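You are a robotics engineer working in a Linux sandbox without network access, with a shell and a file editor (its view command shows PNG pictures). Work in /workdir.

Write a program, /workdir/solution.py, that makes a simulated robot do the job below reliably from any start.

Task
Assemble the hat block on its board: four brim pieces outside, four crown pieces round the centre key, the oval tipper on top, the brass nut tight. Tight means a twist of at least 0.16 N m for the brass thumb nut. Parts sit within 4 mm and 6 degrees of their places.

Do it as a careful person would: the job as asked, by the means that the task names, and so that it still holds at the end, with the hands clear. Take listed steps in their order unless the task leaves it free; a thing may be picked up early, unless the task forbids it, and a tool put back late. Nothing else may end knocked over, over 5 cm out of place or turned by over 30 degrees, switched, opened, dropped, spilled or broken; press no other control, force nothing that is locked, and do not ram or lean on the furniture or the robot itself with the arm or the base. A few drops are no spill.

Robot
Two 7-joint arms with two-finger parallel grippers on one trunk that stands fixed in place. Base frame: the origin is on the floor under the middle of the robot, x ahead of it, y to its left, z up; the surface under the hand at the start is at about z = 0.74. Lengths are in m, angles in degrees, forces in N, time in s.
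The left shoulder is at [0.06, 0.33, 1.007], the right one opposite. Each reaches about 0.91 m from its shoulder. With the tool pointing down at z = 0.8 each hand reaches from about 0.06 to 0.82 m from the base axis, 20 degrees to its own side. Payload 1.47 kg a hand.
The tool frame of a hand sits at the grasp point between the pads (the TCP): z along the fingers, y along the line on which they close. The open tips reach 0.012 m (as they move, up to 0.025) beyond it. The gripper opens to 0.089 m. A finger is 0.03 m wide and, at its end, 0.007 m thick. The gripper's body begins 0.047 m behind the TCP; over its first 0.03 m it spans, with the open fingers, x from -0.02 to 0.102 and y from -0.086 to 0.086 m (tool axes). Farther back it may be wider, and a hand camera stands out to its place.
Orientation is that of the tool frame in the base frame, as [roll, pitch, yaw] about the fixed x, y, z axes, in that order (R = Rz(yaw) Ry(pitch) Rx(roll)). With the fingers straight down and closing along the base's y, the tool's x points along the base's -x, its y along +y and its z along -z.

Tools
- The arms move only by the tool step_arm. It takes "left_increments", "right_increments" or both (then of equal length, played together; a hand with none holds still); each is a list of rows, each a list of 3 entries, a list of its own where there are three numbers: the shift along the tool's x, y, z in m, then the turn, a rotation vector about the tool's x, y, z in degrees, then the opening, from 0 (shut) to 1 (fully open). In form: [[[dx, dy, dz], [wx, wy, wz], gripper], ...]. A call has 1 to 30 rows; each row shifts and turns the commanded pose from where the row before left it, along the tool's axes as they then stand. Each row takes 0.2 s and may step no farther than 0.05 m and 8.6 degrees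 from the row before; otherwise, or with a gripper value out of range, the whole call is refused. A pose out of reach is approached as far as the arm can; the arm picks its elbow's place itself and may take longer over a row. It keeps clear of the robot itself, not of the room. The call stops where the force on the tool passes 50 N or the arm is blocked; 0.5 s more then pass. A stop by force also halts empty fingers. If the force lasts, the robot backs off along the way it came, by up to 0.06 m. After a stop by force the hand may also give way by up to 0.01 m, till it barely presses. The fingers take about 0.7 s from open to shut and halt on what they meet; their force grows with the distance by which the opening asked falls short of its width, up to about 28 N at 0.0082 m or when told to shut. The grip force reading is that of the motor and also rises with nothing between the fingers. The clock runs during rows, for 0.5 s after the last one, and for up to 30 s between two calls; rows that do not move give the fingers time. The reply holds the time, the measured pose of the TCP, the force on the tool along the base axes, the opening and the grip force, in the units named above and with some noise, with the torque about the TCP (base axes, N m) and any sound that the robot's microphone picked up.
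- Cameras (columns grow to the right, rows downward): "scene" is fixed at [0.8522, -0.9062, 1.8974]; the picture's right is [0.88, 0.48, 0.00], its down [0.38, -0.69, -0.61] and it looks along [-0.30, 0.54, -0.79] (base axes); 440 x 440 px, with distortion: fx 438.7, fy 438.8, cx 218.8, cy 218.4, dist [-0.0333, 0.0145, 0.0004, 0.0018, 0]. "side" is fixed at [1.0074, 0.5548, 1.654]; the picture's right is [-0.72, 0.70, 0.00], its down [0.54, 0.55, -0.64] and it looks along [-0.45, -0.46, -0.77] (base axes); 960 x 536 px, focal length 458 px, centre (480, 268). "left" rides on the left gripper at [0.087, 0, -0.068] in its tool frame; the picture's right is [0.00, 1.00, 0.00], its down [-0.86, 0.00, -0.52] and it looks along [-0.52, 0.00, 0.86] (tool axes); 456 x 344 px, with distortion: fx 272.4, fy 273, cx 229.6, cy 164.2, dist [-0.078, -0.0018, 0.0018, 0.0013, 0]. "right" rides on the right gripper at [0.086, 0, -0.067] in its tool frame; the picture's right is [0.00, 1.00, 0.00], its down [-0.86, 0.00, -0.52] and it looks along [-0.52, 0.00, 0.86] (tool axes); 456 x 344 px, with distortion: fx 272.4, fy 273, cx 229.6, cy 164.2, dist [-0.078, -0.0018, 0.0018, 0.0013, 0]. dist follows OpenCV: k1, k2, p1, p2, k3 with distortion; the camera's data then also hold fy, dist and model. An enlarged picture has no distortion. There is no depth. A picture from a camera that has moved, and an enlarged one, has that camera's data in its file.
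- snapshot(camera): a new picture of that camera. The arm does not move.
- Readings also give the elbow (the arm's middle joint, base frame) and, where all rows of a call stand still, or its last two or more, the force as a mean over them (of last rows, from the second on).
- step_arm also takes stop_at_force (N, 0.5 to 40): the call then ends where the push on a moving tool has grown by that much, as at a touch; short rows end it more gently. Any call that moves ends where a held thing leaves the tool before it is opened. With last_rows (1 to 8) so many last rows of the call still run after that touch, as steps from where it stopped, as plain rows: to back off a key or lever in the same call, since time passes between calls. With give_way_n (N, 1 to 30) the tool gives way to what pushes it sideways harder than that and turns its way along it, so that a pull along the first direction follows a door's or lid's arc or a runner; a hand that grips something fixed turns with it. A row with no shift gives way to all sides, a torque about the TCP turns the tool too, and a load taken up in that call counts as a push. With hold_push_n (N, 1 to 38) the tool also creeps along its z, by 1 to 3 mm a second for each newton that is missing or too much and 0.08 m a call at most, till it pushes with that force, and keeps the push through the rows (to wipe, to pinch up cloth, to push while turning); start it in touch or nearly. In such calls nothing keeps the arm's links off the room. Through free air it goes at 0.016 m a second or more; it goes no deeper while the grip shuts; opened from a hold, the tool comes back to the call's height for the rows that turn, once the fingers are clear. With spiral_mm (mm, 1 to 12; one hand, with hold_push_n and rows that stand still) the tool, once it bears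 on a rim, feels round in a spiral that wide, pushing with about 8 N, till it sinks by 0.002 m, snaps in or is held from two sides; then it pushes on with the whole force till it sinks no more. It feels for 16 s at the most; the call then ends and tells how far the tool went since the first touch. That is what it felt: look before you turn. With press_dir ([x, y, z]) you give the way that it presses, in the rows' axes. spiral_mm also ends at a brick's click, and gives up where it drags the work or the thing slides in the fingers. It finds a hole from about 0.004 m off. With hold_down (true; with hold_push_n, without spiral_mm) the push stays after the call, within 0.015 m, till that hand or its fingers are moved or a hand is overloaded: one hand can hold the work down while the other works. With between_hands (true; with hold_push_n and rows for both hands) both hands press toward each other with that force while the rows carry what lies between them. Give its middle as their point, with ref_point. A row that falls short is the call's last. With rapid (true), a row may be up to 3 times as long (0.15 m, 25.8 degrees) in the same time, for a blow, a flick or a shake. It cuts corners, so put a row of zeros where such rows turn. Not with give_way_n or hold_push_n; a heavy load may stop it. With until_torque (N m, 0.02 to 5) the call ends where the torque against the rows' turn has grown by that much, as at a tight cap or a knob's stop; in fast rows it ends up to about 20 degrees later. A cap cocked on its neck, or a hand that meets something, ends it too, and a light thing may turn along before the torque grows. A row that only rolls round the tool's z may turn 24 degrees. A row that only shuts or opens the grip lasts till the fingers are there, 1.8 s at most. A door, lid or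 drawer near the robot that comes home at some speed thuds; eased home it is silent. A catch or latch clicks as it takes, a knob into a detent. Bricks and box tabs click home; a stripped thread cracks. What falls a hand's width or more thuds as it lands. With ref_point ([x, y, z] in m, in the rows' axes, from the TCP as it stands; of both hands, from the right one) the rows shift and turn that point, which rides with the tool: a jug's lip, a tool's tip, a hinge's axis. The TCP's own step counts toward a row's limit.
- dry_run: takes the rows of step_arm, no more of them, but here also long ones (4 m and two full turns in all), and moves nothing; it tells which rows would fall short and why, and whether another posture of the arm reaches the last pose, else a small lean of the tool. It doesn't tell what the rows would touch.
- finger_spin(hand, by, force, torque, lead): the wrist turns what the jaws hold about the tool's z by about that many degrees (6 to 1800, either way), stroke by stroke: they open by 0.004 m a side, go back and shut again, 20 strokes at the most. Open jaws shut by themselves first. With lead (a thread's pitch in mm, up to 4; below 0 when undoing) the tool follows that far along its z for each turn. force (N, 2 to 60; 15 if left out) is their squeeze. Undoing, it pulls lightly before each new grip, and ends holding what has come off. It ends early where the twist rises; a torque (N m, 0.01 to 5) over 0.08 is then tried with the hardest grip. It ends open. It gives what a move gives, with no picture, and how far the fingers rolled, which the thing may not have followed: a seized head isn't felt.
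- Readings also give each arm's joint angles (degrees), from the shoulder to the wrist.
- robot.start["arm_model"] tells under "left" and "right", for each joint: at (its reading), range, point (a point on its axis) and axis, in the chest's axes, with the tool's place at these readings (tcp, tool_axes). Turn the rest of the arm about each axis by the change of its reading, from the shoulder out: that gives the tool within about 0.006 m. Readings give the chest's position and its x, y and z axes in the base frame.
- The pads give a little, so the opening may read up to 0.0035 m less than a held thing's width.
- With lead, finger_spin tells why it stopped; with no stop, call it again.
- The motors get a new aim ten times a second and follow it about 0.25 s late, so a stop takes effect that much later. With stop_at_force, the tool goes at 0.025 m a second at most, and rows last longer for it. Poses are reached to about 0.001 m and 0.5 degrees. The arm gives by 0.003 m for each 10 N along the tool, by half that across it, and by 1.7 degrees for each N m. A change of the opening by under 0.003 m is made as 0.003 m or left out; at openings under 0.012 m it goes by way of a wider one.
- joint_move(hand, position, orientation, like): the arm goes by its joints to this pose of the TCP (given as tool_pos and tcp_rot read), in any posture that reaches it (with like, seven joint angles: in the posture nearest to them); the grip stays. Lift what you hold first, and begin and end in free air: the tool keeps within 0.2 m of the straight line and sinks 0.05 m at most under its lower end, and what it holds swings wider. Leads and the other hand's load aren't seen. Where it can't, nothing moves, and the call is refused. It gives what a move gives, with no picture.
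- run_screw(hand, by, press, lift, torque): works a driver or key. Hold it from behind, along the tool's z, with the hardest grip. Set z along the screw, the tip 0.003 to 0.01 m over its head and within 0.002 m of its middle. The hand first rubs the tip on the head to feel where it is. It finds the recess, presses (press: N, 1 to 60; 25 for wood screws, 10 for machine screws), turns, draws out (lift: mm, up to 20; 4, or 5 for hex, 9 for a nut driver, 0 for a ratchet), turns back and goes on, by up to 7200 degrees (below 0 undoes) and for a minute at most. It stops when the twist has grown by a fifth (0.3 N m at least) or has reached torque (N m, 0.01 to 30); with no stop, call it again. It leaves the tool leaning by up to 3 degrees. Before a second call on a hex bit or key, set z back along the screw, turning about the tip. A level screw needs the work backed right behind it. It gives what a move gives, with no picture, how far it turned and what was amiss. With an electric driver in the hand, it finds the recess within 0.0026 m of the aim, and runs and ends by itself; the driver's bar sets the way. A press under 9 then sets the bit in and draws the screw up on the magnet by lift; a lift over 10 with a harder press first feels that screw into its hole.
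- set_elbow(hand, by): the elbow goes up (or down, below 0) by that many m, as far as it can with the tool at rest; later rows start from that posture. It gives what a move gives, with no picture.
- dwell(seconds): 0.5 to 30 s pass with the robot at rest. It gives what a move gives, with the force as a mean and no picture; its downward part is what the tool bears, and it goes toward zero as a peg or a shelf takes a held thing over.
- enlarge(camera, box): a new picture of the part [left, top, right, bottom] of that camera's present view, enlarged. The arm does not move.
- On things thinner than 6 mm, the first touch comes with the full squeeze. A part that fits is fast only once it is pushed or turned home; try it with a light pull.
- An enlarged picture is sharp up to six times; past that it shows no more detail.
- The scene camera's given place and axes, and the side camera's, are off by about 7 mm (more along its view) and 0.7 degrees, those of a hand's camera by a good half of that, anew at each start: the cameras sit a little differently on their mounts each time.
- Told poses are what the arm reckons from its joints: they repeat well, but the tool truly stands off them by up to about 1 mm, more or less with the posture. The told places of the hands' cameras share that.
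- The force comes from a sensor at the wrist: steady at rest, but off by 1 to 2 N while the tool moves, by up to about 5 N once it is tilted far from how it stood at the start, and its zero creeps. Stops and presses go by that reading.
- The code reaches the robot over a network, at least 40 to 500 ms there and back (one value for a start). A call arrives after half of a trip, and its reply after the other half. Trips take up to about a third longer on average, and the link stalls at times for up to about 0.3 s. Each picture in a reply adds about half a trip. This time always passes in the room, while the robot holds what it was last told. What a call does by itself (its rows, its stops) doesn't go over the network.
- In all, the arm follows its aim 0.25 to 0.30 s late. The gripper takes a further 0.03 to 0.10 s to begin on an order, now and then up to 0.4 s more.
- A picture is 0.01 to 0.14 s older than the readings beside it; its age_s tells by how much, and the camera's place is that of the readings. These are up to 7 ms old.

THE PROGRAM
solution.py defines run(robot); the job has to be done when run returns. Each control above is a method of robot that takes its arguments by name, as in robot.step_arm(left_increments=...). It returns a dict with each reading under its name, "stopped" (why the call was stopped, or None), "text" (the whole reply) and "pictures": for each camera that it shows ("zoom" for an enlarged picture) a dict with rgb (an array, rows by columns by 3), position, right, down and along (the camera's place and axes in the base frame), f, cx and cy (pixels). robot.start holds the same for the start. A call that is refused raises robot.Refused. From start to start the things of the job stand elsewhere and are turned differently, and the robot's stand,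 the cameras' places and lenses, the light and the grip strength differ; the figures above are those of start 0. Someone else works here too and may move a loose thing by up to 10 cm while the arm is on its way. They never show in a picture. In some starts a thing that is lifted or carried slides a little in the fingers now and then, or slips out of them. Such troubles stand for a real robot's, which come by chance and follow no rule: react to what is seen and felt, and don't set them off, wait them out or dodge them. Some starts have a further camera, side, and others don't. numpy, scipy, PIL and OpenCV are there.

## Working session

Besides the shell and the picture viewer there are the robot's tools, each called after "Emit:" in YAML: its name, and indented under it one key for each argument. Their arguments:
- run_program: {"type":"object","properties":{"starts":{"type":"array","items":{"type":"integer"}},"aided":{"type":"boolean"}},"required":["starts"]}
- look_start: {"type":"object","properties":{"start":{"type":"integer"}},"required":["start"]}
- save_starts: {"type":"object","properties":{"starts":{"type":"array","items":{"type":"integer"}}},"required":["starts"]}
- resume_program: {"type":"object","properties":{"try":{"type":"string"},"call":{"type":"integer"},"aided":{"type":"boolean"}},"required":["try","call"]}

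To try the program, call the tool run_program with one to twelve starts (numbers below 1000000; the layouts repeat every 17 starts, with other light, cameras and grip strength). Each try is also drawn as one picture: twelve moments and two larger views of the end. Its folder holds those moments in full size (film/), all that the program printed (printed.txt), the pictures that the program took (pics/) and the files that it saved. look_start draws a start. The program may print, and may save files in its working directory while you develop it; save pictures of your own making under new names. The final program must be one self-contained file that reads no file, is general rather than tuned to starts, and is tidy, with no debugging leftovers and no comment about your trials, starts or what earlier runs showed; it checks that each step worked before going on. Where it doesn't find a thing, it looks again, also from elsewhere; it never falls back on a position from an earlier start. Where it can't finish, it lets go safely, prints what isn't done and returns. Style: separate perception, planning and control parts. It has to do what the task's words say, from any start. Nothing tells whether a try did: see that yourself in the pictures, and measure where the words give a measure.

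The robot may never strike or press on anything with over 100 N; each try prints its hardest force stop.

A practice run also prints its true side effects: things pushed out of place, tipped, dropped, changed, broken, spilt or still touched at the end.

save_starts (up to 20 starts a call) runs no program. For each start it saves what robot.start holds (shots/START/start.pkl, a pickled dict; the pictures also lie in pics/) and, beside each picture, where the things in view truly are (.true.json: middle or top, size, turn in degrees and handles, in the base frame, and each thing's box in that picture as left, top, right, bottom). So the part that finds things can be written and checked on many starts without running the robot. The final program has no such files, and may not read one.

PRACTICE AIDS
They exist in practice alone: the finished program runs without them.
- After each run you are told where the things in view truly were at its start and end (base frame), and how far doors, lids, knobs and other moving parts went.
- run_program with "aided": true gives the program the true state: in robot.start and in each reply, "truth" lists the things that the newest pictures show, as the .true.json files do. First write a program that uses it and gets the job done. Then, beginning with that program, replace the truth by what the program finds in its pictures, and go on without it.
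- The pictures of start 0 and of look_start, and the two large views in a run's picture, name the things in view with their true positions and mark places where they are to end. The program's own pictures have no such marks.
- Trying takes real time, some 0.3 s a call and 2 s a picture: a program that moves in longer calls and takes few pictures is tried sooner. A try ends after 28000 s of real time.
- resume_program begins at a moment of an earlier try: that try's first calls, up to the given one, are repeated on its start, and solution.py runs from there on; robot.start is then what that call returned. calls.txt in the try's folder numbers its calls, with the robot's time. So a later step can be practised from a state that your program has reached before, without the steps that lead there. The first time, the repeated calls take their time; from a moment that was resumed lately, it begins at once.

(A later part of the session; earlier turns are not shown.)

```bash
cd /workdir && head -c 29000 src/2_perception.py
```

```text
# ======================================================================================
# Perception
# ======================================================================================

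HELD_SURE, LOOSE_SURE, FALLEN_SURE = 0.82, 0.45, 0.56
GOLDEN = {"wood", "brass"}


class Camera:
    """What has been learnt about a camera: how it sits on its mount, and the table's tint in it."""

    def __init__(self):
        self.offset = np.eye(4)
        self.tint = None


class View:
    """A picture, the place that it was taken from, and convex clouds of points that block its sight."""

    def __init__(self, camera, picture, screens=()):
        axes = np.array([picture["right"], picture["down"], picture["along"]]).T
        self.camera, self.rgb, self.screens = camera, picture["rgb"], screens
        self.told = make_pose(picture["position"], Rotation.from_matrix(axes).as_rotvec())
        self.offset = np.eye(4)
        self.focal = np.array([picture["f"], picture.get("fy", picture["f"])])
        self.centre = np.array([picture["cx"], picture["cy"]])
        self.lens = np.array(picture.get("dist", np.zeros(5)))
        self.size = np.array(self.rgb.shape[1::-1])
        self.tone = cv2.GaussianBlur(np.sqrt(self.rgb.astype(np.float32) + 12), (0, 0), 0.8)

    @property
    def pose(self):
        return self.told @ self.camera.offset @ self.offset

    def project(self, points):
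        local = apply(inverse(self.pose), points)
        flat = np.clip(local[:, :2] / np.maximum(local[:, 2:], 1e-4), -1.4, 1.4)
        x, y = flat.T
        k1, k2, p1, p2 = self.lens[:4]
        square = x * x + y * y
        skew = np.c_[2 * p1 * x * y + p2 * (square + 2 * x * x), p1 * (square + 2 * y * y) + 2 * p2 * x * y]
        return (flat * (1 + k1 * square + k2 * square ** 2)[:, None] + skew) * self.focal + self.centre

    def cover(self, clouds):
        """The mask of the pixels that convex clouds of points cover."""
        mask = np.zeros(self.rgb.shape[:2], np.uint8)
        for cloud in clouds:
            cv2.fillConvexPoly(mask, cv2.convexHull(self.project(cloud).round().astype(np.int32)), 1)
        return mask

    def boxes_round(self, points, tiles):
        """Parts of the picture, tiles by tiles, that hold the points; none if they would be hardly smaller."""
        pixels = self.project(points)
        low, high = np.maximum(pixels.min(axis=0) - 15, 0), np.minimum(pixels.max(axis=0) + 15, self.size)
        extent = (high - low) / tiles
        size = np.clip((extent / self.size).max(), 0.25, 1) * self.size
        if extent.min() < 20 or size[0] > 0.75 * self.size[0]:
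            return []
        middles = low + (np.array(list(np.ndindex(tiles, tiles))) + 0.5) * extent
        corners = np.clip(middles - size / 2, 0, self.size - size)
        return np.c_[corners, corners + size].astype(int).tolist()

    def read(self, image, pixels):
        column, row = np.clip(pixels.round().astype(int), 0, self.size - 1).T
        return image[row, column]

    @cached_property
    def clear(self):
        """The mask of the pixels away from the picture's border and from what blocks its sight."""
        margin = cv2.getStructuringElement(cv2.MORPH_ELLIPSE, (2 * int(self.focal[0] * 0.025) + 1,) * 2)
        mask = 1 - cv2.dilate(self.cover(self.screens), margin)
        mask[:4], mask[-4:], mask[:, :4], mask[:, -4:] = 0, 0, 0, 0
        return mask > 0

    @cached_property
    def tints(self):
        """Redness, yellowness and brightness of each pixel, on logarithmic scales."""
        red, green, blue = np.log(cv2.GaussianBlur(self.rgb.astype(np.float32), (0, 0), 1.1) + 4).transpose(2, 0, 1)
        return np.dstack([red - green, green - blue, green])

    @cached_property
    def colours(self):
        """A mask for each kind of surface, judged against the table's own tint."""
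        red, yellow, light = (self.tints - self.camera.tint).transpose(2, 0, 1)
        lit = light > -2.0
        golden = lit & (yellow > 0.11) & (yellow > 0.85 * red)
        masks = {"red": lit & (red > 0.17) & (yellow > -0.1) & (yellow <= 0.85 * red),
                 "wood": golden & (red > 0.05), "brass": golden,
                 "purple": (red > 0.2) & (yellow < -0.22)}
        plain = ~np.any(list(masks.values()), axis=0)
        masks["dark"] = plain & (cv2.GaussianBlur(red + yellow + 0.15 * light, (0, 0), 2) < -0.095)
        masks["table"] = plain & ~masks["dark"]
        masks["glare"] = plain & (light > 0.1)
        return masks


def table_tint(views):
    """The usual tint of the bright, nearly grey pixels where these views show the table."""
    spots = np.mgrid[0.25:0.85:0.005, -0.55:0.55:0.005, TABLE_Z:TABLE_Z + 1].reshape(3, -1).T
    tints = []
    for view in views:
        pixels = view.project(spots)
        tints.append(view.read(view.tints, pixels[view.read(view.clear, pixels)]))
    tints = np.concatenate(tints)
    grey = tints[np.linalg.norm(tints[:, :2] - np.median(tints[:, :2], axis=0), axis=1) < 0.12]
    return np.median(grey[grey[:, 2] >= np.percentile(grey[:, 2], 35)], axis=0)


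class Contour:
    """Points on the edges that a thing should show in a view, and the picture's edges near them."""

    STEP = 0.5

    def __init__(self, view, thing, others, reach, spacing=5):
        self.view, self.thing = view, thing
        points, tangents = self._sample(spacing)
        pixels = view.project(points)
        shown = np.flatnonzero(view.read(view.clear, pixels))
        shown = shown[~self._hidden(points[shown], others)]
        self.points, self.pixels = points[shown], pixels[shown]
        slopes = np.stack([view.project(self.points + 1e-5 * axis) - self.pixels for axis in np.eye(3)], 2) / 1e-5
        self.along = unit(np.einsum("nij,nj->ni", slopes, tangents[shown]))
        self.across = self.along[:, ::-1] * (1, -1)
        self.gradient = np.einsum("ni,nij->nj", self.across, slopes)
        self.scale = np.linalg.norm(self.gradient, axis=1)
        self.reach = np.maximum(2.0, reach * self.scale)
        span = int(min(self.reach.max(initial=2), 90)) + 1
        self.offsets = np.arange(-span, span + self.STEP, self.STEP)
        self.strength = self._profiles() if len(shown) else np.zeros((0, len(self.offsets)))

    def _sample(self, spacing):
        shape, pose = self.thing.shape, self.thing.pose
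        start, end, first, second = shape.edges.transpose(1, 0, 2)
        sight = unit(apply(inverse(pose), self.view.pose[:3, 3]) - start)
        facing = np.c_[(first * sight).sum(axis=1), (second * sight).sum(axis=1)]
        front = facing > 0
        outline = shape.convex & (front[:, 0] != front[:, 1])
        chosen = outline | (shape.creased & (facing > 0.08).all(axis=1))
        start, end = apply(pose, start[chosen]), apply(pose, end[chosen])
        lengths = np.minimum(np.linalg.norm(self.view.project(end) - self.view.project(start), axis=1), 100)
        run = np.r_[0, np.cumsum(lengths)]
        marks = np.arange(spacing / 2, run[-1], spacing)
        index = np.searchsorted(run, marks) - 1
        tangents = (end - start)[index]
        return start[index] + tangents * ((marks - run[index]) / lengths[index])[:, None], tangents

    def _hidden(self, points, others):
        eye = self.view.pose[:3, 3]
        hidden = np.zeros(len(points), bool) if self.thing.shape is BOARD else self.thing.hides(points, eye, -MM)
        for other in others:
            if other is not self.thing:
                hidden |= other.hides(points, eye, 0.2 * MM)
        return hidden

    def _profiles(self):
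        """The contrast across the edge at each offset from where the model has it."""
        steps = np.r_[self.offsets[0] - self.STEP, self.offsets, self.offsets[-1] + self.STEP]
        lines = self.pixels[:, None] + steps[:, None] * self.across[:, None]
        tones = sum(cv2.remap(self.view.tone, (lines + side * self.along[:, None]).astype(np.float32), None,
                              cv2.INTER_LINEAR, borderMode=cv2.BORDER_REPLICATE) for side in (-2, 0, 2)) / 3
        return np.linalg.norm(tones[:, 2:] - tones[:, :-2], axis=2)

    def matches(self):
        """For each point the offset of the likeliest edge in pixels, and how clear that edge is."""
        before, here, after = self.strength[:, :-2], self.strength[:, 1:-1], self.strength[:, 2:]
        nearness = np.exp(-2 * (self.offsets[1:-1] / self.reach[:, None]) ** 2)
        peaks = (here >= before) & (here > after) & (here > 0.12) & (nearness > 0.1)
        best = (peaks * np.minimum(here, 1) ** 0.7 * nearness).argmax(axis=1)
        pick = np.arange(len(best)), best
        bend = np.minimum(before[pick] - 2 * here[pick] + after[pick], -1e-9)
        offsets = self.offsets[1:-1][best] + peaks[pick] * self.STEP * (before[pick] - after[pick]) / (2 * bend)
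        return offsets, peaks[pick] * np.minimum(here[pick] / 0.4, 1)

    def support(self):
        """For each point, how well a clear edge lies right on it."""
        offsets, clarity = self.matches()
        return clarity * np.exp(-0.5 * (offsets / np.maximum(0.7, 0.5 * MM * self.scale)) ** 2)

    def rates(self, frame):
        """How fast the points cross their edges as the thing shifts and turns in a frame's axes."""
        moments = np.cross(self.points - frame[:3, 3], self.gradient)
        return np.c_[self.gradient @ frame[:3, :3], moments @ frame[:3, :3]]


class Freedom:
    """Lets a fit move things together; spread is what is expected of each shift (mm) and turn (degrees)."""

    def __init__(self, members, frame, spread):
        self.members, self.frame = members, frame
        self.spread = np.maximum(spread, 1e-4) * np.repeat([MM, DEG], 3)
        self.moved = np.zeros(6)

    def rates(self, contour):
        return contour.rates(self.frame) if contour.thing in self.members else None

    def move(self, step):
        change = self.frame @ make_pose(step[:3], step[3:]) @ inverse(self.frame)
        for thing in self.members:
            thing.pose = trued(change @ thing.pose)
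        self.frame = shifted(self.frame, self.frame[:3, :3] @ step[:3])


class CameraFreedom(Freedom):
    """Lets a fit move a camera on its mount, or the camera of a single view."""

    def __init__(self, owner, spread):
        super().__init__([owner], None, spread)

    def rates(self, contour):
        view = contour.view
        return -contour.rates(view.pose) if self.members[0] in (view, view.camera) else None

    def move(self, step):
        self.members[0].offset = self.members[0].offset @ make_pose(step[:3], step[3:])


def sliding(things, shift=20, turn=15):
    """The freedom of things that stand on a level surface and move as one."""
    return Freedom(things, make_pose(things[0].middle), (shift, shift, 0, 0, 0, turn))


def contours_of(views, things, others, reach, spacing=5):
    contours = [Contour(view, thing, others, reach, spacing) for view in views for thing in things
                if in_sight(view, thing)]
    return [contour for contour in contours if len(contour.points)]


def in_sight(view, thing):
    pixels = view.project(thing.corners)
    return (pixels.max(axis=0) > 0).all() and (pixels.min(axis=0) < view.size).all()


def sweep(views, things, others, freedom, axes, spans, counts):
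    """Tries a grid of moves along some of a freedom's axes and makes the one that meets most edges."""
    ticks = [np.linspace(-span, span, count) for span, count in zip(spans, counts)]
    moves = np.stack(np.meshgrid(*ticks), -1).reshape(-1, len(axes))
    levers = np.where(np.array(axes) < 3, 1, max(thing.shape.radius for thing in things))
    reach = np.linalg.norm(spans * levers)
    blur = (np.array(spans) * levers / (np.array(counts) - 1)).max()
    scores = np.zeros(len(moves))
    for contour in contours_of(views, things, others, reach, spacing=9):
        width = max(blur * np.median(contour.scale) / contour.STEP, 0.5)
        strength = gaussian_filter1d(np.tanh(contour.strength / 0.7), width, axis=1)
        shifts = freedom.rates(contour)[:, axes] @ moves.T
        index = np.clip((shifts - contour.offsets[0]) / contour.STEP + 0.5, 0, len(contour.offsets) - 1)
        scores += np.take_along_axis(strength, index.astype(int), axis=1).sum(axis=0)
    step = np.zeros(6)
    step[list(axes)] = moves[np.argmax((scores + 1) * (1 - 0.02 * ((moves / spans) ** 2).sum(axis=1)))]
    freedom.move(step)
    freedom.moved += step


def fit(views, things, others, freedoms, reaches):
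    """Moves things and cameras until the things' edges lie on those in the pictures.

    Edges are looked for within each of the reaches (mm) in turn. Returns the covariance of the moves.
    """
    stiffness = np.concatenate([freedom.spread for freedom in freedoms]) ** -2.0
    system = np.diag(stiffness)
    for reach in reaches:
        contours = contours_of(views, things, others, reach * MM)
        if not contours:
            break
        rates = np.concatenate([
            np.hstack([np.zeros((len(contour.points), 6)) if block is None else block
                       for block in (freedom.rates(contour) for freedom in freedoms)])
            for contour in contours])
        offsets, clarity = np.hstack([contour.matches() for contour in contours])
        width = np.concatenate([contour.reach for contour in contours])
        moved = np.concatenate([freedom.moved for freedom in freedoms])
        step = np.zeros(len(moved))
        for tolerance in (0.6, 0.5, 0.4, 0.35, 0.3, 0.3):
            misses = (offsets - rates @ step) / (tolerance * width)
            weights = clarity / (1 + misses ** 2) ** 2 / (0.5 * width) ** 2
            system = rates.T @ (rates * weights[:, None]) + np.diag(stiffness)
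            step = np.linalg.solve(system, rates.T @ (weights * offsets) - stiffness * moved)
        for freedom, part in zip(freedoms, step.reshape(-1, 6)):
            freedom.move(part)
            freedom.moved += part
    return np.linalg.inv(system)


def agreement(views, thing, others):
    """The share of a thing's edges that the views confirm, and how many points that rests on."""
    supports = [contour.support() for contour in contours_of(views, [thing], others, 1 * MM)]
    supports = np.concatenate(supports + [[]])
    return supports.sum() / max(len(supports), 1), len(supports)


def colour_share(views, thing, others):
    """The share of the thing's place in the views that has its colour; glare counts half."""
    hits = total = 0
    for view in views:
        points = thing.skin[::len(thing.shape.skin) // 300 + 1]
        points += 2 * MM * unit(thing.middle - points)
        shown = view.read(view.clear, view.project(points))
        for other in others:
            if other is not thing and other.shape is not BOARD and shown.any():
                shown &= ~other.hides(points, view.pose[:3, 3], 0)
        pixels = view.project(points[shown])
        hits += view.read(view.colours[thing.shape.colour], pixels).sum() + view.read(view.colours["glare"], pixels).sum() / 2
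        total += shown.sum()
    return hits / max(total, 1)


class TableMap:
    """The table as seen from above, put together from several views."""

    CELL = 3 * MM
    WORK_AREA = 0.67

    def __init__(self, views, low=(0.08, -0.8), high=(1.1, 0.8)):
        self.views = views
        self.cells = np.mgrid[low[0]:high[0]:self.CELL, low[1]:high[1]:self.CELL].transpose(1, 2, 0)
        self.pixels = {}

    def _seen_at(self, height):
        if height not in self.pixels:
            spots = np.c_[self.cells.reshape(-1, 2), np.full(self.cells.size // 2, TABLE_Z + height)]
            self.pixels[height] = [view.project(spots).astype(np.float32) for view in self.views]
        return self.pixels[height]

    def layer(self, colours, heights, known=()):
        """The share of views that show these colours at all the heights over each cell, and where any looks."""
        hits = looks = np.zeros(self.cells.size // 2)
        for number, view in enumerate(self.views):
            mask = np.any([view.colours[colour] for colour in colours], axis=0)
            taken = view.cover(apply(thing.pose, cloud) for thing in known for cloud in thing.shape.corners)
            clear = view.clear & (cv2.dilate(taken, np.ones((5, 5), np.uint8)) == 0)
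            pixels = [self._seen_at(height)[number] for height in heights]
            seen = np.all([view.read(clear, at) for at in pixels], axis=0)
            hits = hits + (seen & np.all([view.read(mask, at) for at in pixels], axis=0))
            looks = looks + seen
        size = self.cells.shape[:2]
        return (hits / np.maximum(looks, 1)).reshape(size).astype(np.float32), (looks > 0).reshape(size)

    def candidates(self, shape, known=(), most=8):
        """Likely poses, best first, of a shape that stands upright on the table."""
        top, period = shape.high[2], shape.period
        heights = {BOARD: (0.018,), HAT: (0.012,)}.get(shape, (0.003, round(0.45 * top, 2), round(0.8 * top, 2)))
        colours = ("dark", "red", "wood") if shape is BOARD else (shape.colour,)
        layer, seen = self.layer(colours, heights, known)
        around = 1 - self.layer(("table",), heights, known)[0] * seen if shape is BOARD else layer
        half = int(np.linalg.norm(shape.vertices[:, :2], axis=1).max() / self.CELL) + 6
        spots = np.mgrid[-half:half + 1, -half:half + 1].reshape(2, -1).T * self.CELL
        inside = np.all([shape.distance(np.c_[spots, np.full(len(spots), height)]) < 0
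                         for height in heights], axis=0).reshape(2 * half + 1, -1).astype(np.float32)
        rim = cv2.dilate(inside, cv2.getStructuringElement(cv2.MORPH_ELLIPSE, (9, 9))) - inside
        found = []
        for yaw in np.arange(0, period - 0.01, 10 * DEG):
            spin = cv2.getRotationMatrix2D((half, half), yaw / DEG, 1)
            body, border = (cv2.warpAffine(mask / mask.sum(), spin, mask.shape) for mask in (inside, rim))
            score = cv2.filter2D(layer, -1, body) - 0.7 * cv2.filter2D(around, -1, border)
            peaks = np.argwhere((score > 0.25) & (score >= cv2.dilate(score, np.ones((15, 15), np.uint8))))
            found += [(score[i, j], *self.cells[i, j], yaw) for i, j in peaks if abs(self.cells[i, j, 1]) < self.WORK_AREA]
        kept = []
        for score, x, y, yaw in sorted(found, reverse=True):
            alike = (np.hypot(x - a, y - b) < 0.035 and abs(wrap((yaw - c) * 2 * np.pi / period)) * period
                     < 2 * np.pi * 50 * DEG for _, a, b, c in kept)
            if len(kept) < most and not any(alike):
                kept.append((score, x, y, yaw))
        return [(score, flat_pose(x, y, TABLE_Z, yaw)) for score, x, y, yaw in kept]


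class Traces:
    """What the views show of things of one colour that are not among the known ones."""

    FOR, AGAINST = 1.0, -1.5
    CELL, HALF = 4 * MM, 45

    def __init__(self, views, colour, known):
        self.views, self.known, self.witnesses = views, known, []
        alike = [thing for thing in known if thing.shape.colour == colour or {thing.shape.colour, colour} == GOLDEN]
        for view in views:
            explained = view.cover(apply(thing.pose, cloud) for thing in alike for cloud in thing.shape.corners)
            marks = np.where(view.colours[colour], self.FOR * (cv2.dilate(explained, np.ones((3, 3))) == 0),
                             self.AGAINST * ~view.colours["glare"]) * view.clear
            depth = np.full(marks.shape, 9, np.float32)
            for thing in known:
                column, row = np.clip(view.project(thing.skin).round().astype(int), 0, view.size - 1).T
                np.minimum.at(depth, (row, column), np.linalg.norm(thing.skin - view.pose[:3, 3], axis=1))
            self.witnesses.append((view, marks.astype(np.float32), cv2.erode(depth, np.ones((5, 5)))))

    def votes(self, points):
        """For each point and view, whether the view speaks for or against a thing there, or cannot tell."""
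        votes = np.zeros((len(points), len(self.witnesses)), np.float32)
        for column, (view, marks, depth) in zip(votes.T, self.witnesses):
            pixels = view.project(points)
            in_front = np.linalg.norm(points - view.pose[:3, 3], axis=1) < view.read(depth, pixels) + 0.01
            column[:] = view.read(marks, pixels) * in_front
        return votes

    @cached_property
    def spots(self):
        """The middles of the largest patches on which the views agree."""
        grid = np.mgrid[0.15:0.95:0.008, -0.62:0.64:0.008, TABLE_Z + 0.008:TABLE_Z + 0.13:0.012]
        points = grid.reshape(3, -1).T
        votes = self.votes(points)
        likely = votes.sum(axis=1) / ((votes != 0).sum(axis=1) + 1) > 0.55
        density, spots = uniform_filter(likely.reshape(grid.shape[1:]).astype(float), (7, 7, 3)).ravel(), []
        while len(spots) < 3 and (density * likely).max() > 0.1:
            near = np.linalg.norm((points - points[np.argmax(density * likely)])[:, :2], axis=1) < 0.13
            spots.append(points[near & likely].mean(axis=0))
            likely &= ~near
        return spots

    def _taken(self, points):
        """Which points lie within the table or a known thing."""
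        taken = points[:, 2] < TABLE_Z - 2 * MM
        for thing in self.known:
            local = apply(inverse(thing.pose), points)
            near = np.flatnonzero(((local > thing.shape.low) & (local < thing.shape.high)).all(axis=1))
            taken[near] |= thing.shape.distance(local[near]) < -(9 if thing.shape in (BOARD, HAT) else 2) * MM
        return taken

    def candidates(self, shape, spot, climbers=400, most=10):
        """Things of a shape that best fill the traces round a spot, found by climbing from many random poses."""
        size, random = (2 * self.HALF, 2 * self.HALF, 60), np.random.default_rng(0)
        low = np.r_[spot[:2] - self.HALF * self.CELL, TABLE_Z - 0.03]
        cells = low + np.indices(size).reshape(3, -1).T * self.CELL
        votes, taken = self.votes(cells), self._taken(cells)
        seeds = cells[(votes.sum(axis=1) / ((votes != 0).sum(axis=1) + 1) > 0.55) & ~taken]
        if not len(seeds):
            return []
        best = np.argsort(-(votes > 0).sum(axis=0))[:7]
        eyes = np.array([self.witnesses[index][0].pose[:3, 3] for index in best])
        votes = np.where(taken[:, None], 3 * self.AGAINST, votes[:, best]) / ((cells[:, None] - eyes) ** 2).sum(axis=2)
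        points, normals = shape.facets(200)

        def rate(middles, turns):
            axes = turns.as_matrix()
            index = np.round(((points - shape.middle) @ axes.transpose(0, 2, 1) + middles[:, None] - low) / self.CELL)
            index = np.ravel_multi_index(index.astype(int).transpose(2, 0, 1), size, mode="clip")
            facing = abs(normals @ (unit(eyes - middles[:, None]) @ axes).transpose(0, 2, 1))
            return (votes[index] * facing).mean(axis=(1, 2))

        middles, turns = random.choice(seeds, climbers), random.normal(size=(climbers, 4))
        scores = rate(middles, Rotation.from_quat(turns))
        for stride in np.geomspace(0.02, 0.001, 200):
            shifts, spins = random.normal(size=(2, climbers, 3)) * stride * random.random((2, climbers, 1))
            trial = middles + shifts, Rotation.from_rotvec(spins * 2 / shape.radius) * Rotation.from_quat(turns)
            marks = rate(*trial)
            better = marks > scores
            middles[better], turns[better], scores[better] = trial[0][better], trial[1].as_quat()[better], marks[better]
        kept = []
        for index in np.argsort(-scores)[:climbers // 2]:
            pose = make_pose(middles[index], Rotation.from_quat(turns[index]).as_rotvec()) @ make_pose(-shape.middle)
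            distinct = all((np.array(thing.offset_from(pose)) > (0.015, 25 * DEG)).any() for thing in kept)
            if scores[index] > 0 and len(kept) < most and distinct:
                kept.append(Thing(shape, pose))
        return kept


def wobbles(views, shift=0.2, turn=0.03):
    """Each view's own small error of place, which comes from the arm's posture."""
    return [CameraFreedom(view, (shift,) * 3 + (turn,) * 3) for view in views]


def overlaps(thing, others):
    cores = apply(thing.pose, [corners.mean(axis=0) for corners in thing.shape.corners])
    points = np.r_[thing.skin[::5], cores]
    return any(other is not thing and other.distance(points) < -6 * MM for other in others)


def guess_things(views, shapes):
    """Rough poses of upright things from their colours alone."""
    table, found = TableMap(views), []
    for shape in dict.fromkeys(shapes):
        wanted = shapes.count(shape)
        for score, pose in table.candidates(shape):
            thing = Thing(shape, pose)
            if wanted and score > 0.5 and not overlaps(thing, found):
                found.append(thing)
                wanted -= 1
    return found


def sureness(views, thing, others):
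    """How well the views bear out a thing's pose, 0 to 1; None where they hardly show its place."""
    share, points = agreement(views, thing, others)
    if points < 12:
        return None
    usual_edges, usual_colour = {BOARD: (0.65, 0.5), NUT: (0.75, 0.75)}.get(thing.shape, (1, 0.75))
    return min(1, share / usual_edges) * min(1, colour_share(views, thing, others) / usual_colour)


def settle(views, group, others, span=8 * MM, turn=10 * DEG):
    """Fits things that stand on a level surface, as one body, to the views from a pose nearby."""
    freedom = sliding(group, turn=15 if group[0].shape.period > 1 else 0)
    count = 2 * int(span / (1.6 * MM)) + 1
    sweep(views, group, others, freedom, (0, 1, 5), (span, span, turn), (count, count, 11))
    fit(views, group, others, [freedom], (2.5, 1.5, 1))


def home_in(views, thing, others):
    """Fits a thing from a rough pose, casting wider while the fit is only middling. Returns its sureness."""
    settle(views, [thing], others)
    best, pose = sureness(views, thing, others) or 0, thing.pose
    for _ in range(2 if 0.2 < best < 0.8 else 0):
        settle(views, [thing], others, 22 * MM, 12 * DEG)
        settle(views, [thing], others, 5 * MM, 5 * DEG)
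        sure = sureness(views, thing, others) or 0
        if sure < best + 0.03:
            break
        best, pose = sure, thing.pose
    thing.pose = pose
    return best


SEARCH_ORDER = ((BOARD, HAT, LONG_BRIM, LONG_CROWN), (SHORT_BRIM, SHORT_CROWN, KEY), (TIPPER, NUT))


def find_standing(views, shapes, known):
    """Looks for upright things of these shapes on the table, large ones first, other than the known ones."""
    table, wanted, found = TableMap(views), list(shapes), []
    for group in SEARCH_ORDER:
        others, trials = [*known, *found], []
        for shape in (shape for shape in group if shape in wanted):
            for score, pose in table.candidates(shape, others, most=14 if shape is SHORT_CROWN else 7):
                thing = Thing(shape, pose)
                if score > 0.4 and not overlaps(thing, others):
                    sure = 1 if shape is HAT else home_in(views, thing, others)
                    if sure > 0.5:
                        trials.append((score * sure, thing))
        for _, thing in sorted(trials, key=lambda trial: -trial[0]):
            if thing.shape in wanted and not overlaps(thing, found):
                found.append(thing)
                wanted.remove(thing.shape)
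    return found


def fit_freely(views, thing, others):
    """Fits a thing that may lie any way up. Returns its sureness, less what makes that pose unlikely."""
    fit(views, [thing], others, [Freedom([thing], make_pose(thing.middle), (8,) * 6)], (6, 4, 3, 2, 1.5, 1))
    sunk = max(0, -2 * MM - thing.raised)
    return (sureness(views, thing, others) or 0) - sunk / 0.03 - 0.2 * (lean_of(thing.pose) > 125 * DEG)


def find_anyhow(traces, shape, guesses):
    """The likeliest thing of this shape in the traces, however it lies, and its sureness."""
    views, known, random = traces.views, traces.known, np.random.default_rng(0)
    trials = [(fit_freely(views, thing, known), thing) for thing in (Thing(shape, pose) for pose in guesses)]
    for spot in traces.spots:
        if not any(sure > 0.8 for sure, _ in trials):
            trials += [(fit_freely(views, thing, known), thing) for thing in traces.candidates(shape, spot)]
    for _ in range(3):
        trials = sorted(trials, key=lambda trial: -trial[0])[:4]
        for _, thing in [trial for trial in trials if trial[0] > 0.3] * 3:
            shift, turn = random.normal(size=(2, 3)) * [[4 * MM], [7 * DEG]]
            variant = Thing(shape, shifted(turned(thing.pose, turn, thing.middle), shift))
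            trials.append((fit_freely(views, variant, known), variant))
    return max(trials, key=lambda trial: trial[0], default=(0, None))


def calibrate(views, things, reaches):
    """Finds how the cameras sit on their mounts from several views of the same things."""
    sharp = [thing for thing in things if thing.shape is not HAT]
    
```

```bash
cd /workdir && tail -c +29001 src/2_perception.py
```

```text
mounts = [CameraFreedom(camera, (5, 5, 6, 0.5, 0.5, 0.5)) for camera in {view.camera for view in views}]
    fit(views, sharp, things, mounts + [sliding([thing]) for thing in sharp] + wobbles(views), reaches)


def support(views, things, others):
    """The share of the things' edges that the views confirm, or None where they show too few."""
    marks = [agreement(views, thing, others) for thing in things]
    points = sum(count for _, count in marks)
    return sum(share * count for share, count in marks) / points if points > 25 else None


def best_fit(views, things, others, trials, enough):
    """Runs fits from the things' present poses, the likeliest first; a later one must be clearly better."""
    starts = [thing.pose for thing in things]
    best, poses = 0.0, starts
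    for trial in trials:
        for thing, pose in zip(things, starts):
            thing.pose = pose
        trial()
        share = support(views, things, others) or 0
        if share > best + 0.04:
            best, poses = share, [thing.pose for thing in things]
        if best > enough:
            break
    for thing, pose in zip(things, poses):
        thing.pose = pose


REACHES = (3, 2, 1.2, 0.8)


def measure_held(views, held, tool, others):
    """Fits a thing between the pads, where it may have slid or swung. Returns how sure that is."""
    play = 3
    if held.shape in FLAT_SIDED:
        normals = np.r_[held.pose[:3, :3].T, -held.pose[:3, :3].T]
        held.pose = turned(held.pose, np.cross(normals[np.argmax(normals @ tool[:3, 1])], tool[:3, 1]), tool[:3, 3])
        play = 0.05

    def unmoved():
        fit(views, [held], others, [Freedom([held], tool, (0.5, 1, 2, play, 2, play))], REACHES)

    def slid(slide, swing):
        held.pose = shifted(turned(held.pose, tool[:3, 1] * swing * DEG, tool[:3, 3]), tool[:3, 2] * slide * MM)
        freedom = Freedom([held], tool, (6, 1.5, 6, play, 8, play))
        sweep(views, [held], others, freedom, (0, 2, 4, 5), (6 * MM, 4 * MM, 4 * DEG, 1.5 * play * DEG), (9, 7, 7, 5))
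        fit(views, [held], others, [freedom], (4, *REACHES))

    near = itertools.product((0, 6, 12), (0, 6, -6))
    best_fit(views, [held], others, [unmoved, *(partial(slid, *start) for start in near)], enough=0.88)
    if (sureness(views, held, others) or 0) < HELD_SURE:
        far = itertools.product((0, 7, -7, 14, 21), (0, 7, -7, 14, -14, 22, -22, 32, -32, 42, -42))
        best_fit(views, [held], others, [unmoved, *(partial(slid, *start) for start in far)], enough=0.88)
    return sureness(views, held, others) or 0


class Scene:
    """What is known of the things: the board with the parts on it, the loose parts and the hat."""

    def __init__(self):
        self.board, self.mounted, self.loose, self.bystanders = None, [], [], []
        self.haunts, self.hints = [], []

    @property
    def assembly(self):
        return [self.board, *self.mounted] if self.board else []

    @property
    def things(self):
        return self.assembly + self.loose + self.bystanders

    def missing(self, held=()):
        shapes = [BOARD, HAT, *PARTS]
        for thing in (*self.things, *held):
            shapes.remove(thing.shape)
        return shapes

    def on_board(self, shape):
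        return next((thing for thing in self.mounted if thing.shape is shape), None)

    def forget(self, thing):
        self.loose, self.mounted = ([other for other in group if other is not thing] for group in (self.loose, self.mounted))

    def without(self, thing):
        rest = copy.copy(self)
        rest.forget(thing)
        return rest

    def supposing(self, thing):
        more = copy.copy(self)
        more.loose = [*self.loose, thing]
        return more

    def add(self, things):
        for thing in things:
            if thing.shape is BOARD:
                self.board = thing
            else:
                (self.bystanders if thing.shape is HAT else self.loose).append(thing)
            if thing.standing:
                self.haunts.append(thing.corners[:, :2])

    def seats(self, shape):
        """The poses at which a part of this shape belongs on the board."""
        turns = np.arange(0, 2 * np.pi, np.pi / 4 if shape is NUT else np.pi)
        return [self.board.pose @ flat_pose(0, 0, 0, turn) @ make_pose(shape.seat) for turn in turns]

    def free_seats(self, shape):
        taken = [thing for thing in self.mounted if thing.shape is shape]
        return [seat for seat in self.seats(shape) if all(thing.offset_from(seat)[0] > 0.03 for thing in taken)]

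    def sits_well(self, thing, shift=3 * MM, turn=4 * DEG):
        """Whether a part is at a seat for its shape. The nut may be anywhere on its thread."""
        seats = self.seats(thing.shape)
        if thing.shape is NUT:
            height = np.clip(thing.pose[2, 3] - seats[0][2, 3], 0, THREAD_START * MM)
            seats, turn = [shifted(seats[0], height * UP)], 3 * turn
        return any((np.array(thing.offset_from(seat)) < (shift, turn)).all() for seat in seats)

    def move_assembly(self, pose):
        change = pose @ inverse(self.board.pose)
        for thing in self.assembly:
            thing.pose = trued(change @ thing.pose)

    def assembly_sureness(self, views, held=()):
        return support(views, self.assembly, [*self.things, *held])

    def measure_assembly(self, views, held=(), span=5 * MM, turn=0.05, shaken=()):
        """Fits the board and the parts on it, of which some may have been shaken, to the views.

        Returns whether they are where expected.
        """
        others, before = [*self.things, *held], [thing.pose for thing in self.assembly]
        self.move_assembly(flat_pose(*self.board.pose[:2, 3], TABLE_Z, yaw_of(self.board.pose)))

        def play(thing):
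            return (0.2, 0.1) if thing not in shaken else (0.5, 2) if thing.shape in ON_SPINDLE else (3, 2)

        def refine(turn):
            together = Freedom(self.assembly, self.board.pose, (3, 3, 0.5, 0.05, 0.05, turn))
            singly = [sliding([thing], *play(thing)) for thing in self.mounted]
            fit(views, self.assembly, others, [together, *singly], REACHES if shaken else REACHES[1:])

        def unturned():
            sweep(views, self.assembly, others, sliding(self.assembly), (0, 1), (span, span), (13, 13))
            refine(turn)

        def moved():
            settle(views, self.assembly, others, span, turn=span / 0.1)
            refine(3)

        best_fit(views, self.assembly, others, [unturned, moved], enough=0.7)
        if (self.assembly_sureness(views, held) or 0) > 0.38:
            return True
        for thing, pose in zip(self.assembly, before):
            thing.pose = pose
        return False

    def measure_part(self, views, thing, spread=2.0):
        """Fits a part that may have slid a little. Returns how sure its pose is, or None if the views don't tell."""
        before, others = thing.pose, self.things
        unmoved = partial(fit, views, [thing], others, [sliding([thing], spread, spread)], REACHES)
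        best_fit(views, [thing], others, [unmoved, partial(settle, views, [thing], others)], enough=0.92)
        sure = sureness(views, thing, others)
        if sure is None or sure < LOOSE_SURE:
            thing.pose = before
        return sure

    def measure_nut(self, views):
        """How far the nut on the spindle is above its seat, or None if it is not seen there."""
        nut = self.on_board(NUT)
        freedom = Freedom([nut], nut.pose, (0.5, 0.5, 8, 0, 0, 0))
        sweep(views, [nut], self.things, freedom, (2,), (9 * MM,), (19,))
        together = Freedom(self.assembly, self.board.pose, (1, 1, 1, 0, 0, 0))
        fit(views, self.assembly, self.things, [together, freedom], REACHES[1:])
        if (sureness(views, nut, self.things) or 0) < LOOSE_SURE:
            return None
        return nut.pose[2, 3] - self.seats(NUT)[0][2, 3]

    def refind_assembly(self, views):
        """Looks for the board, with what is on it, anywhere in the views."""
        before = self.board.pose
        for _, pose in TableMap(views).candidates(BOARD, most=4):
            turn = wrap(2 * (yaw_of(pose) - yaw_of(before))) / 2
            for yaw in (0, turn, turn - 10 * DEG, turn + 10 * DEG):
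                self.move_assembly(flat_pose(*pose[:3, 3], yaw_of(before) + yaw))
                if self.measure_assembly(views, span=12 * MM, turn=3):
                    return True
        self.move_assembly(before)
        return False

    def find_fallen(self, views, shape, guesses):
        """Looks for a part that may lie in any way and anywhere, also in its seat."""
        traces = Traces(views, shape.colour, self.things)
        next_due = self.board and len(self.mounted) >= PARTS.index(shape)
        sure, thing = find_anyhow(traces, shape, guesses + (self.free_seats(shape)[:2] if next_due else []))
        if sure < FALLEN_SURE:
            self.hints += traces.spots
            return
        upright = flat_pose(*thing.pose[:3, 3], yaw_of(thing.pose))
        if self.board and self.sits_well(thing):
            thing.pose = upright if shape is NUT else shifted(upright, (self.seats(shape)[0] - upright)[2, 3] * UP)
            self.mounted.append(thing)
            return
        if thing.standing:
            thing.pose = shifted(upright, (TABLE_Z - upright[2, 3]) * UP)
            settle(views, [thing], self.things, 3 * MM, 3 * DEG)
        self.add([thing])

    def update(self, views, held=()):
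        """Brings all that the views show up to date. Returns whether the board's place is known."""
        board_known = self.board is None or self.assembly_sureness(views) is None
        board_known = board_known or self.measure_assembly(views, turn=1) or self.refind_assembly(views)
        for thing in self.loose:
            sure = self.measure_part(views, thing)
            if sure is not None and sure < (0.35 if thing.standing else FALLEN_SURE):
                self.forget(thing)
        found = find_standing(views, self.missing(held), self.things)
        doubtful = [thing for thing in found
                    if thing.shape in PARTS and (sureness(views, thing, self.things + found) or 0) < 0.72]
        self.add(thing for thing in found if thing not in doubtful)
        self.hints = []
        for shape in (shape for group in SEARCH_ORDER for shape in group if shape in PARTS):
            for _ in range(self.missing(held).count(shape)):
                self.find_fallen(views, shape, [thing.pose for thing in doubtful if thing.shape is shape
                                                and not overlaps(thing, self.loose)])
        return board_known and self.board is not None
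```

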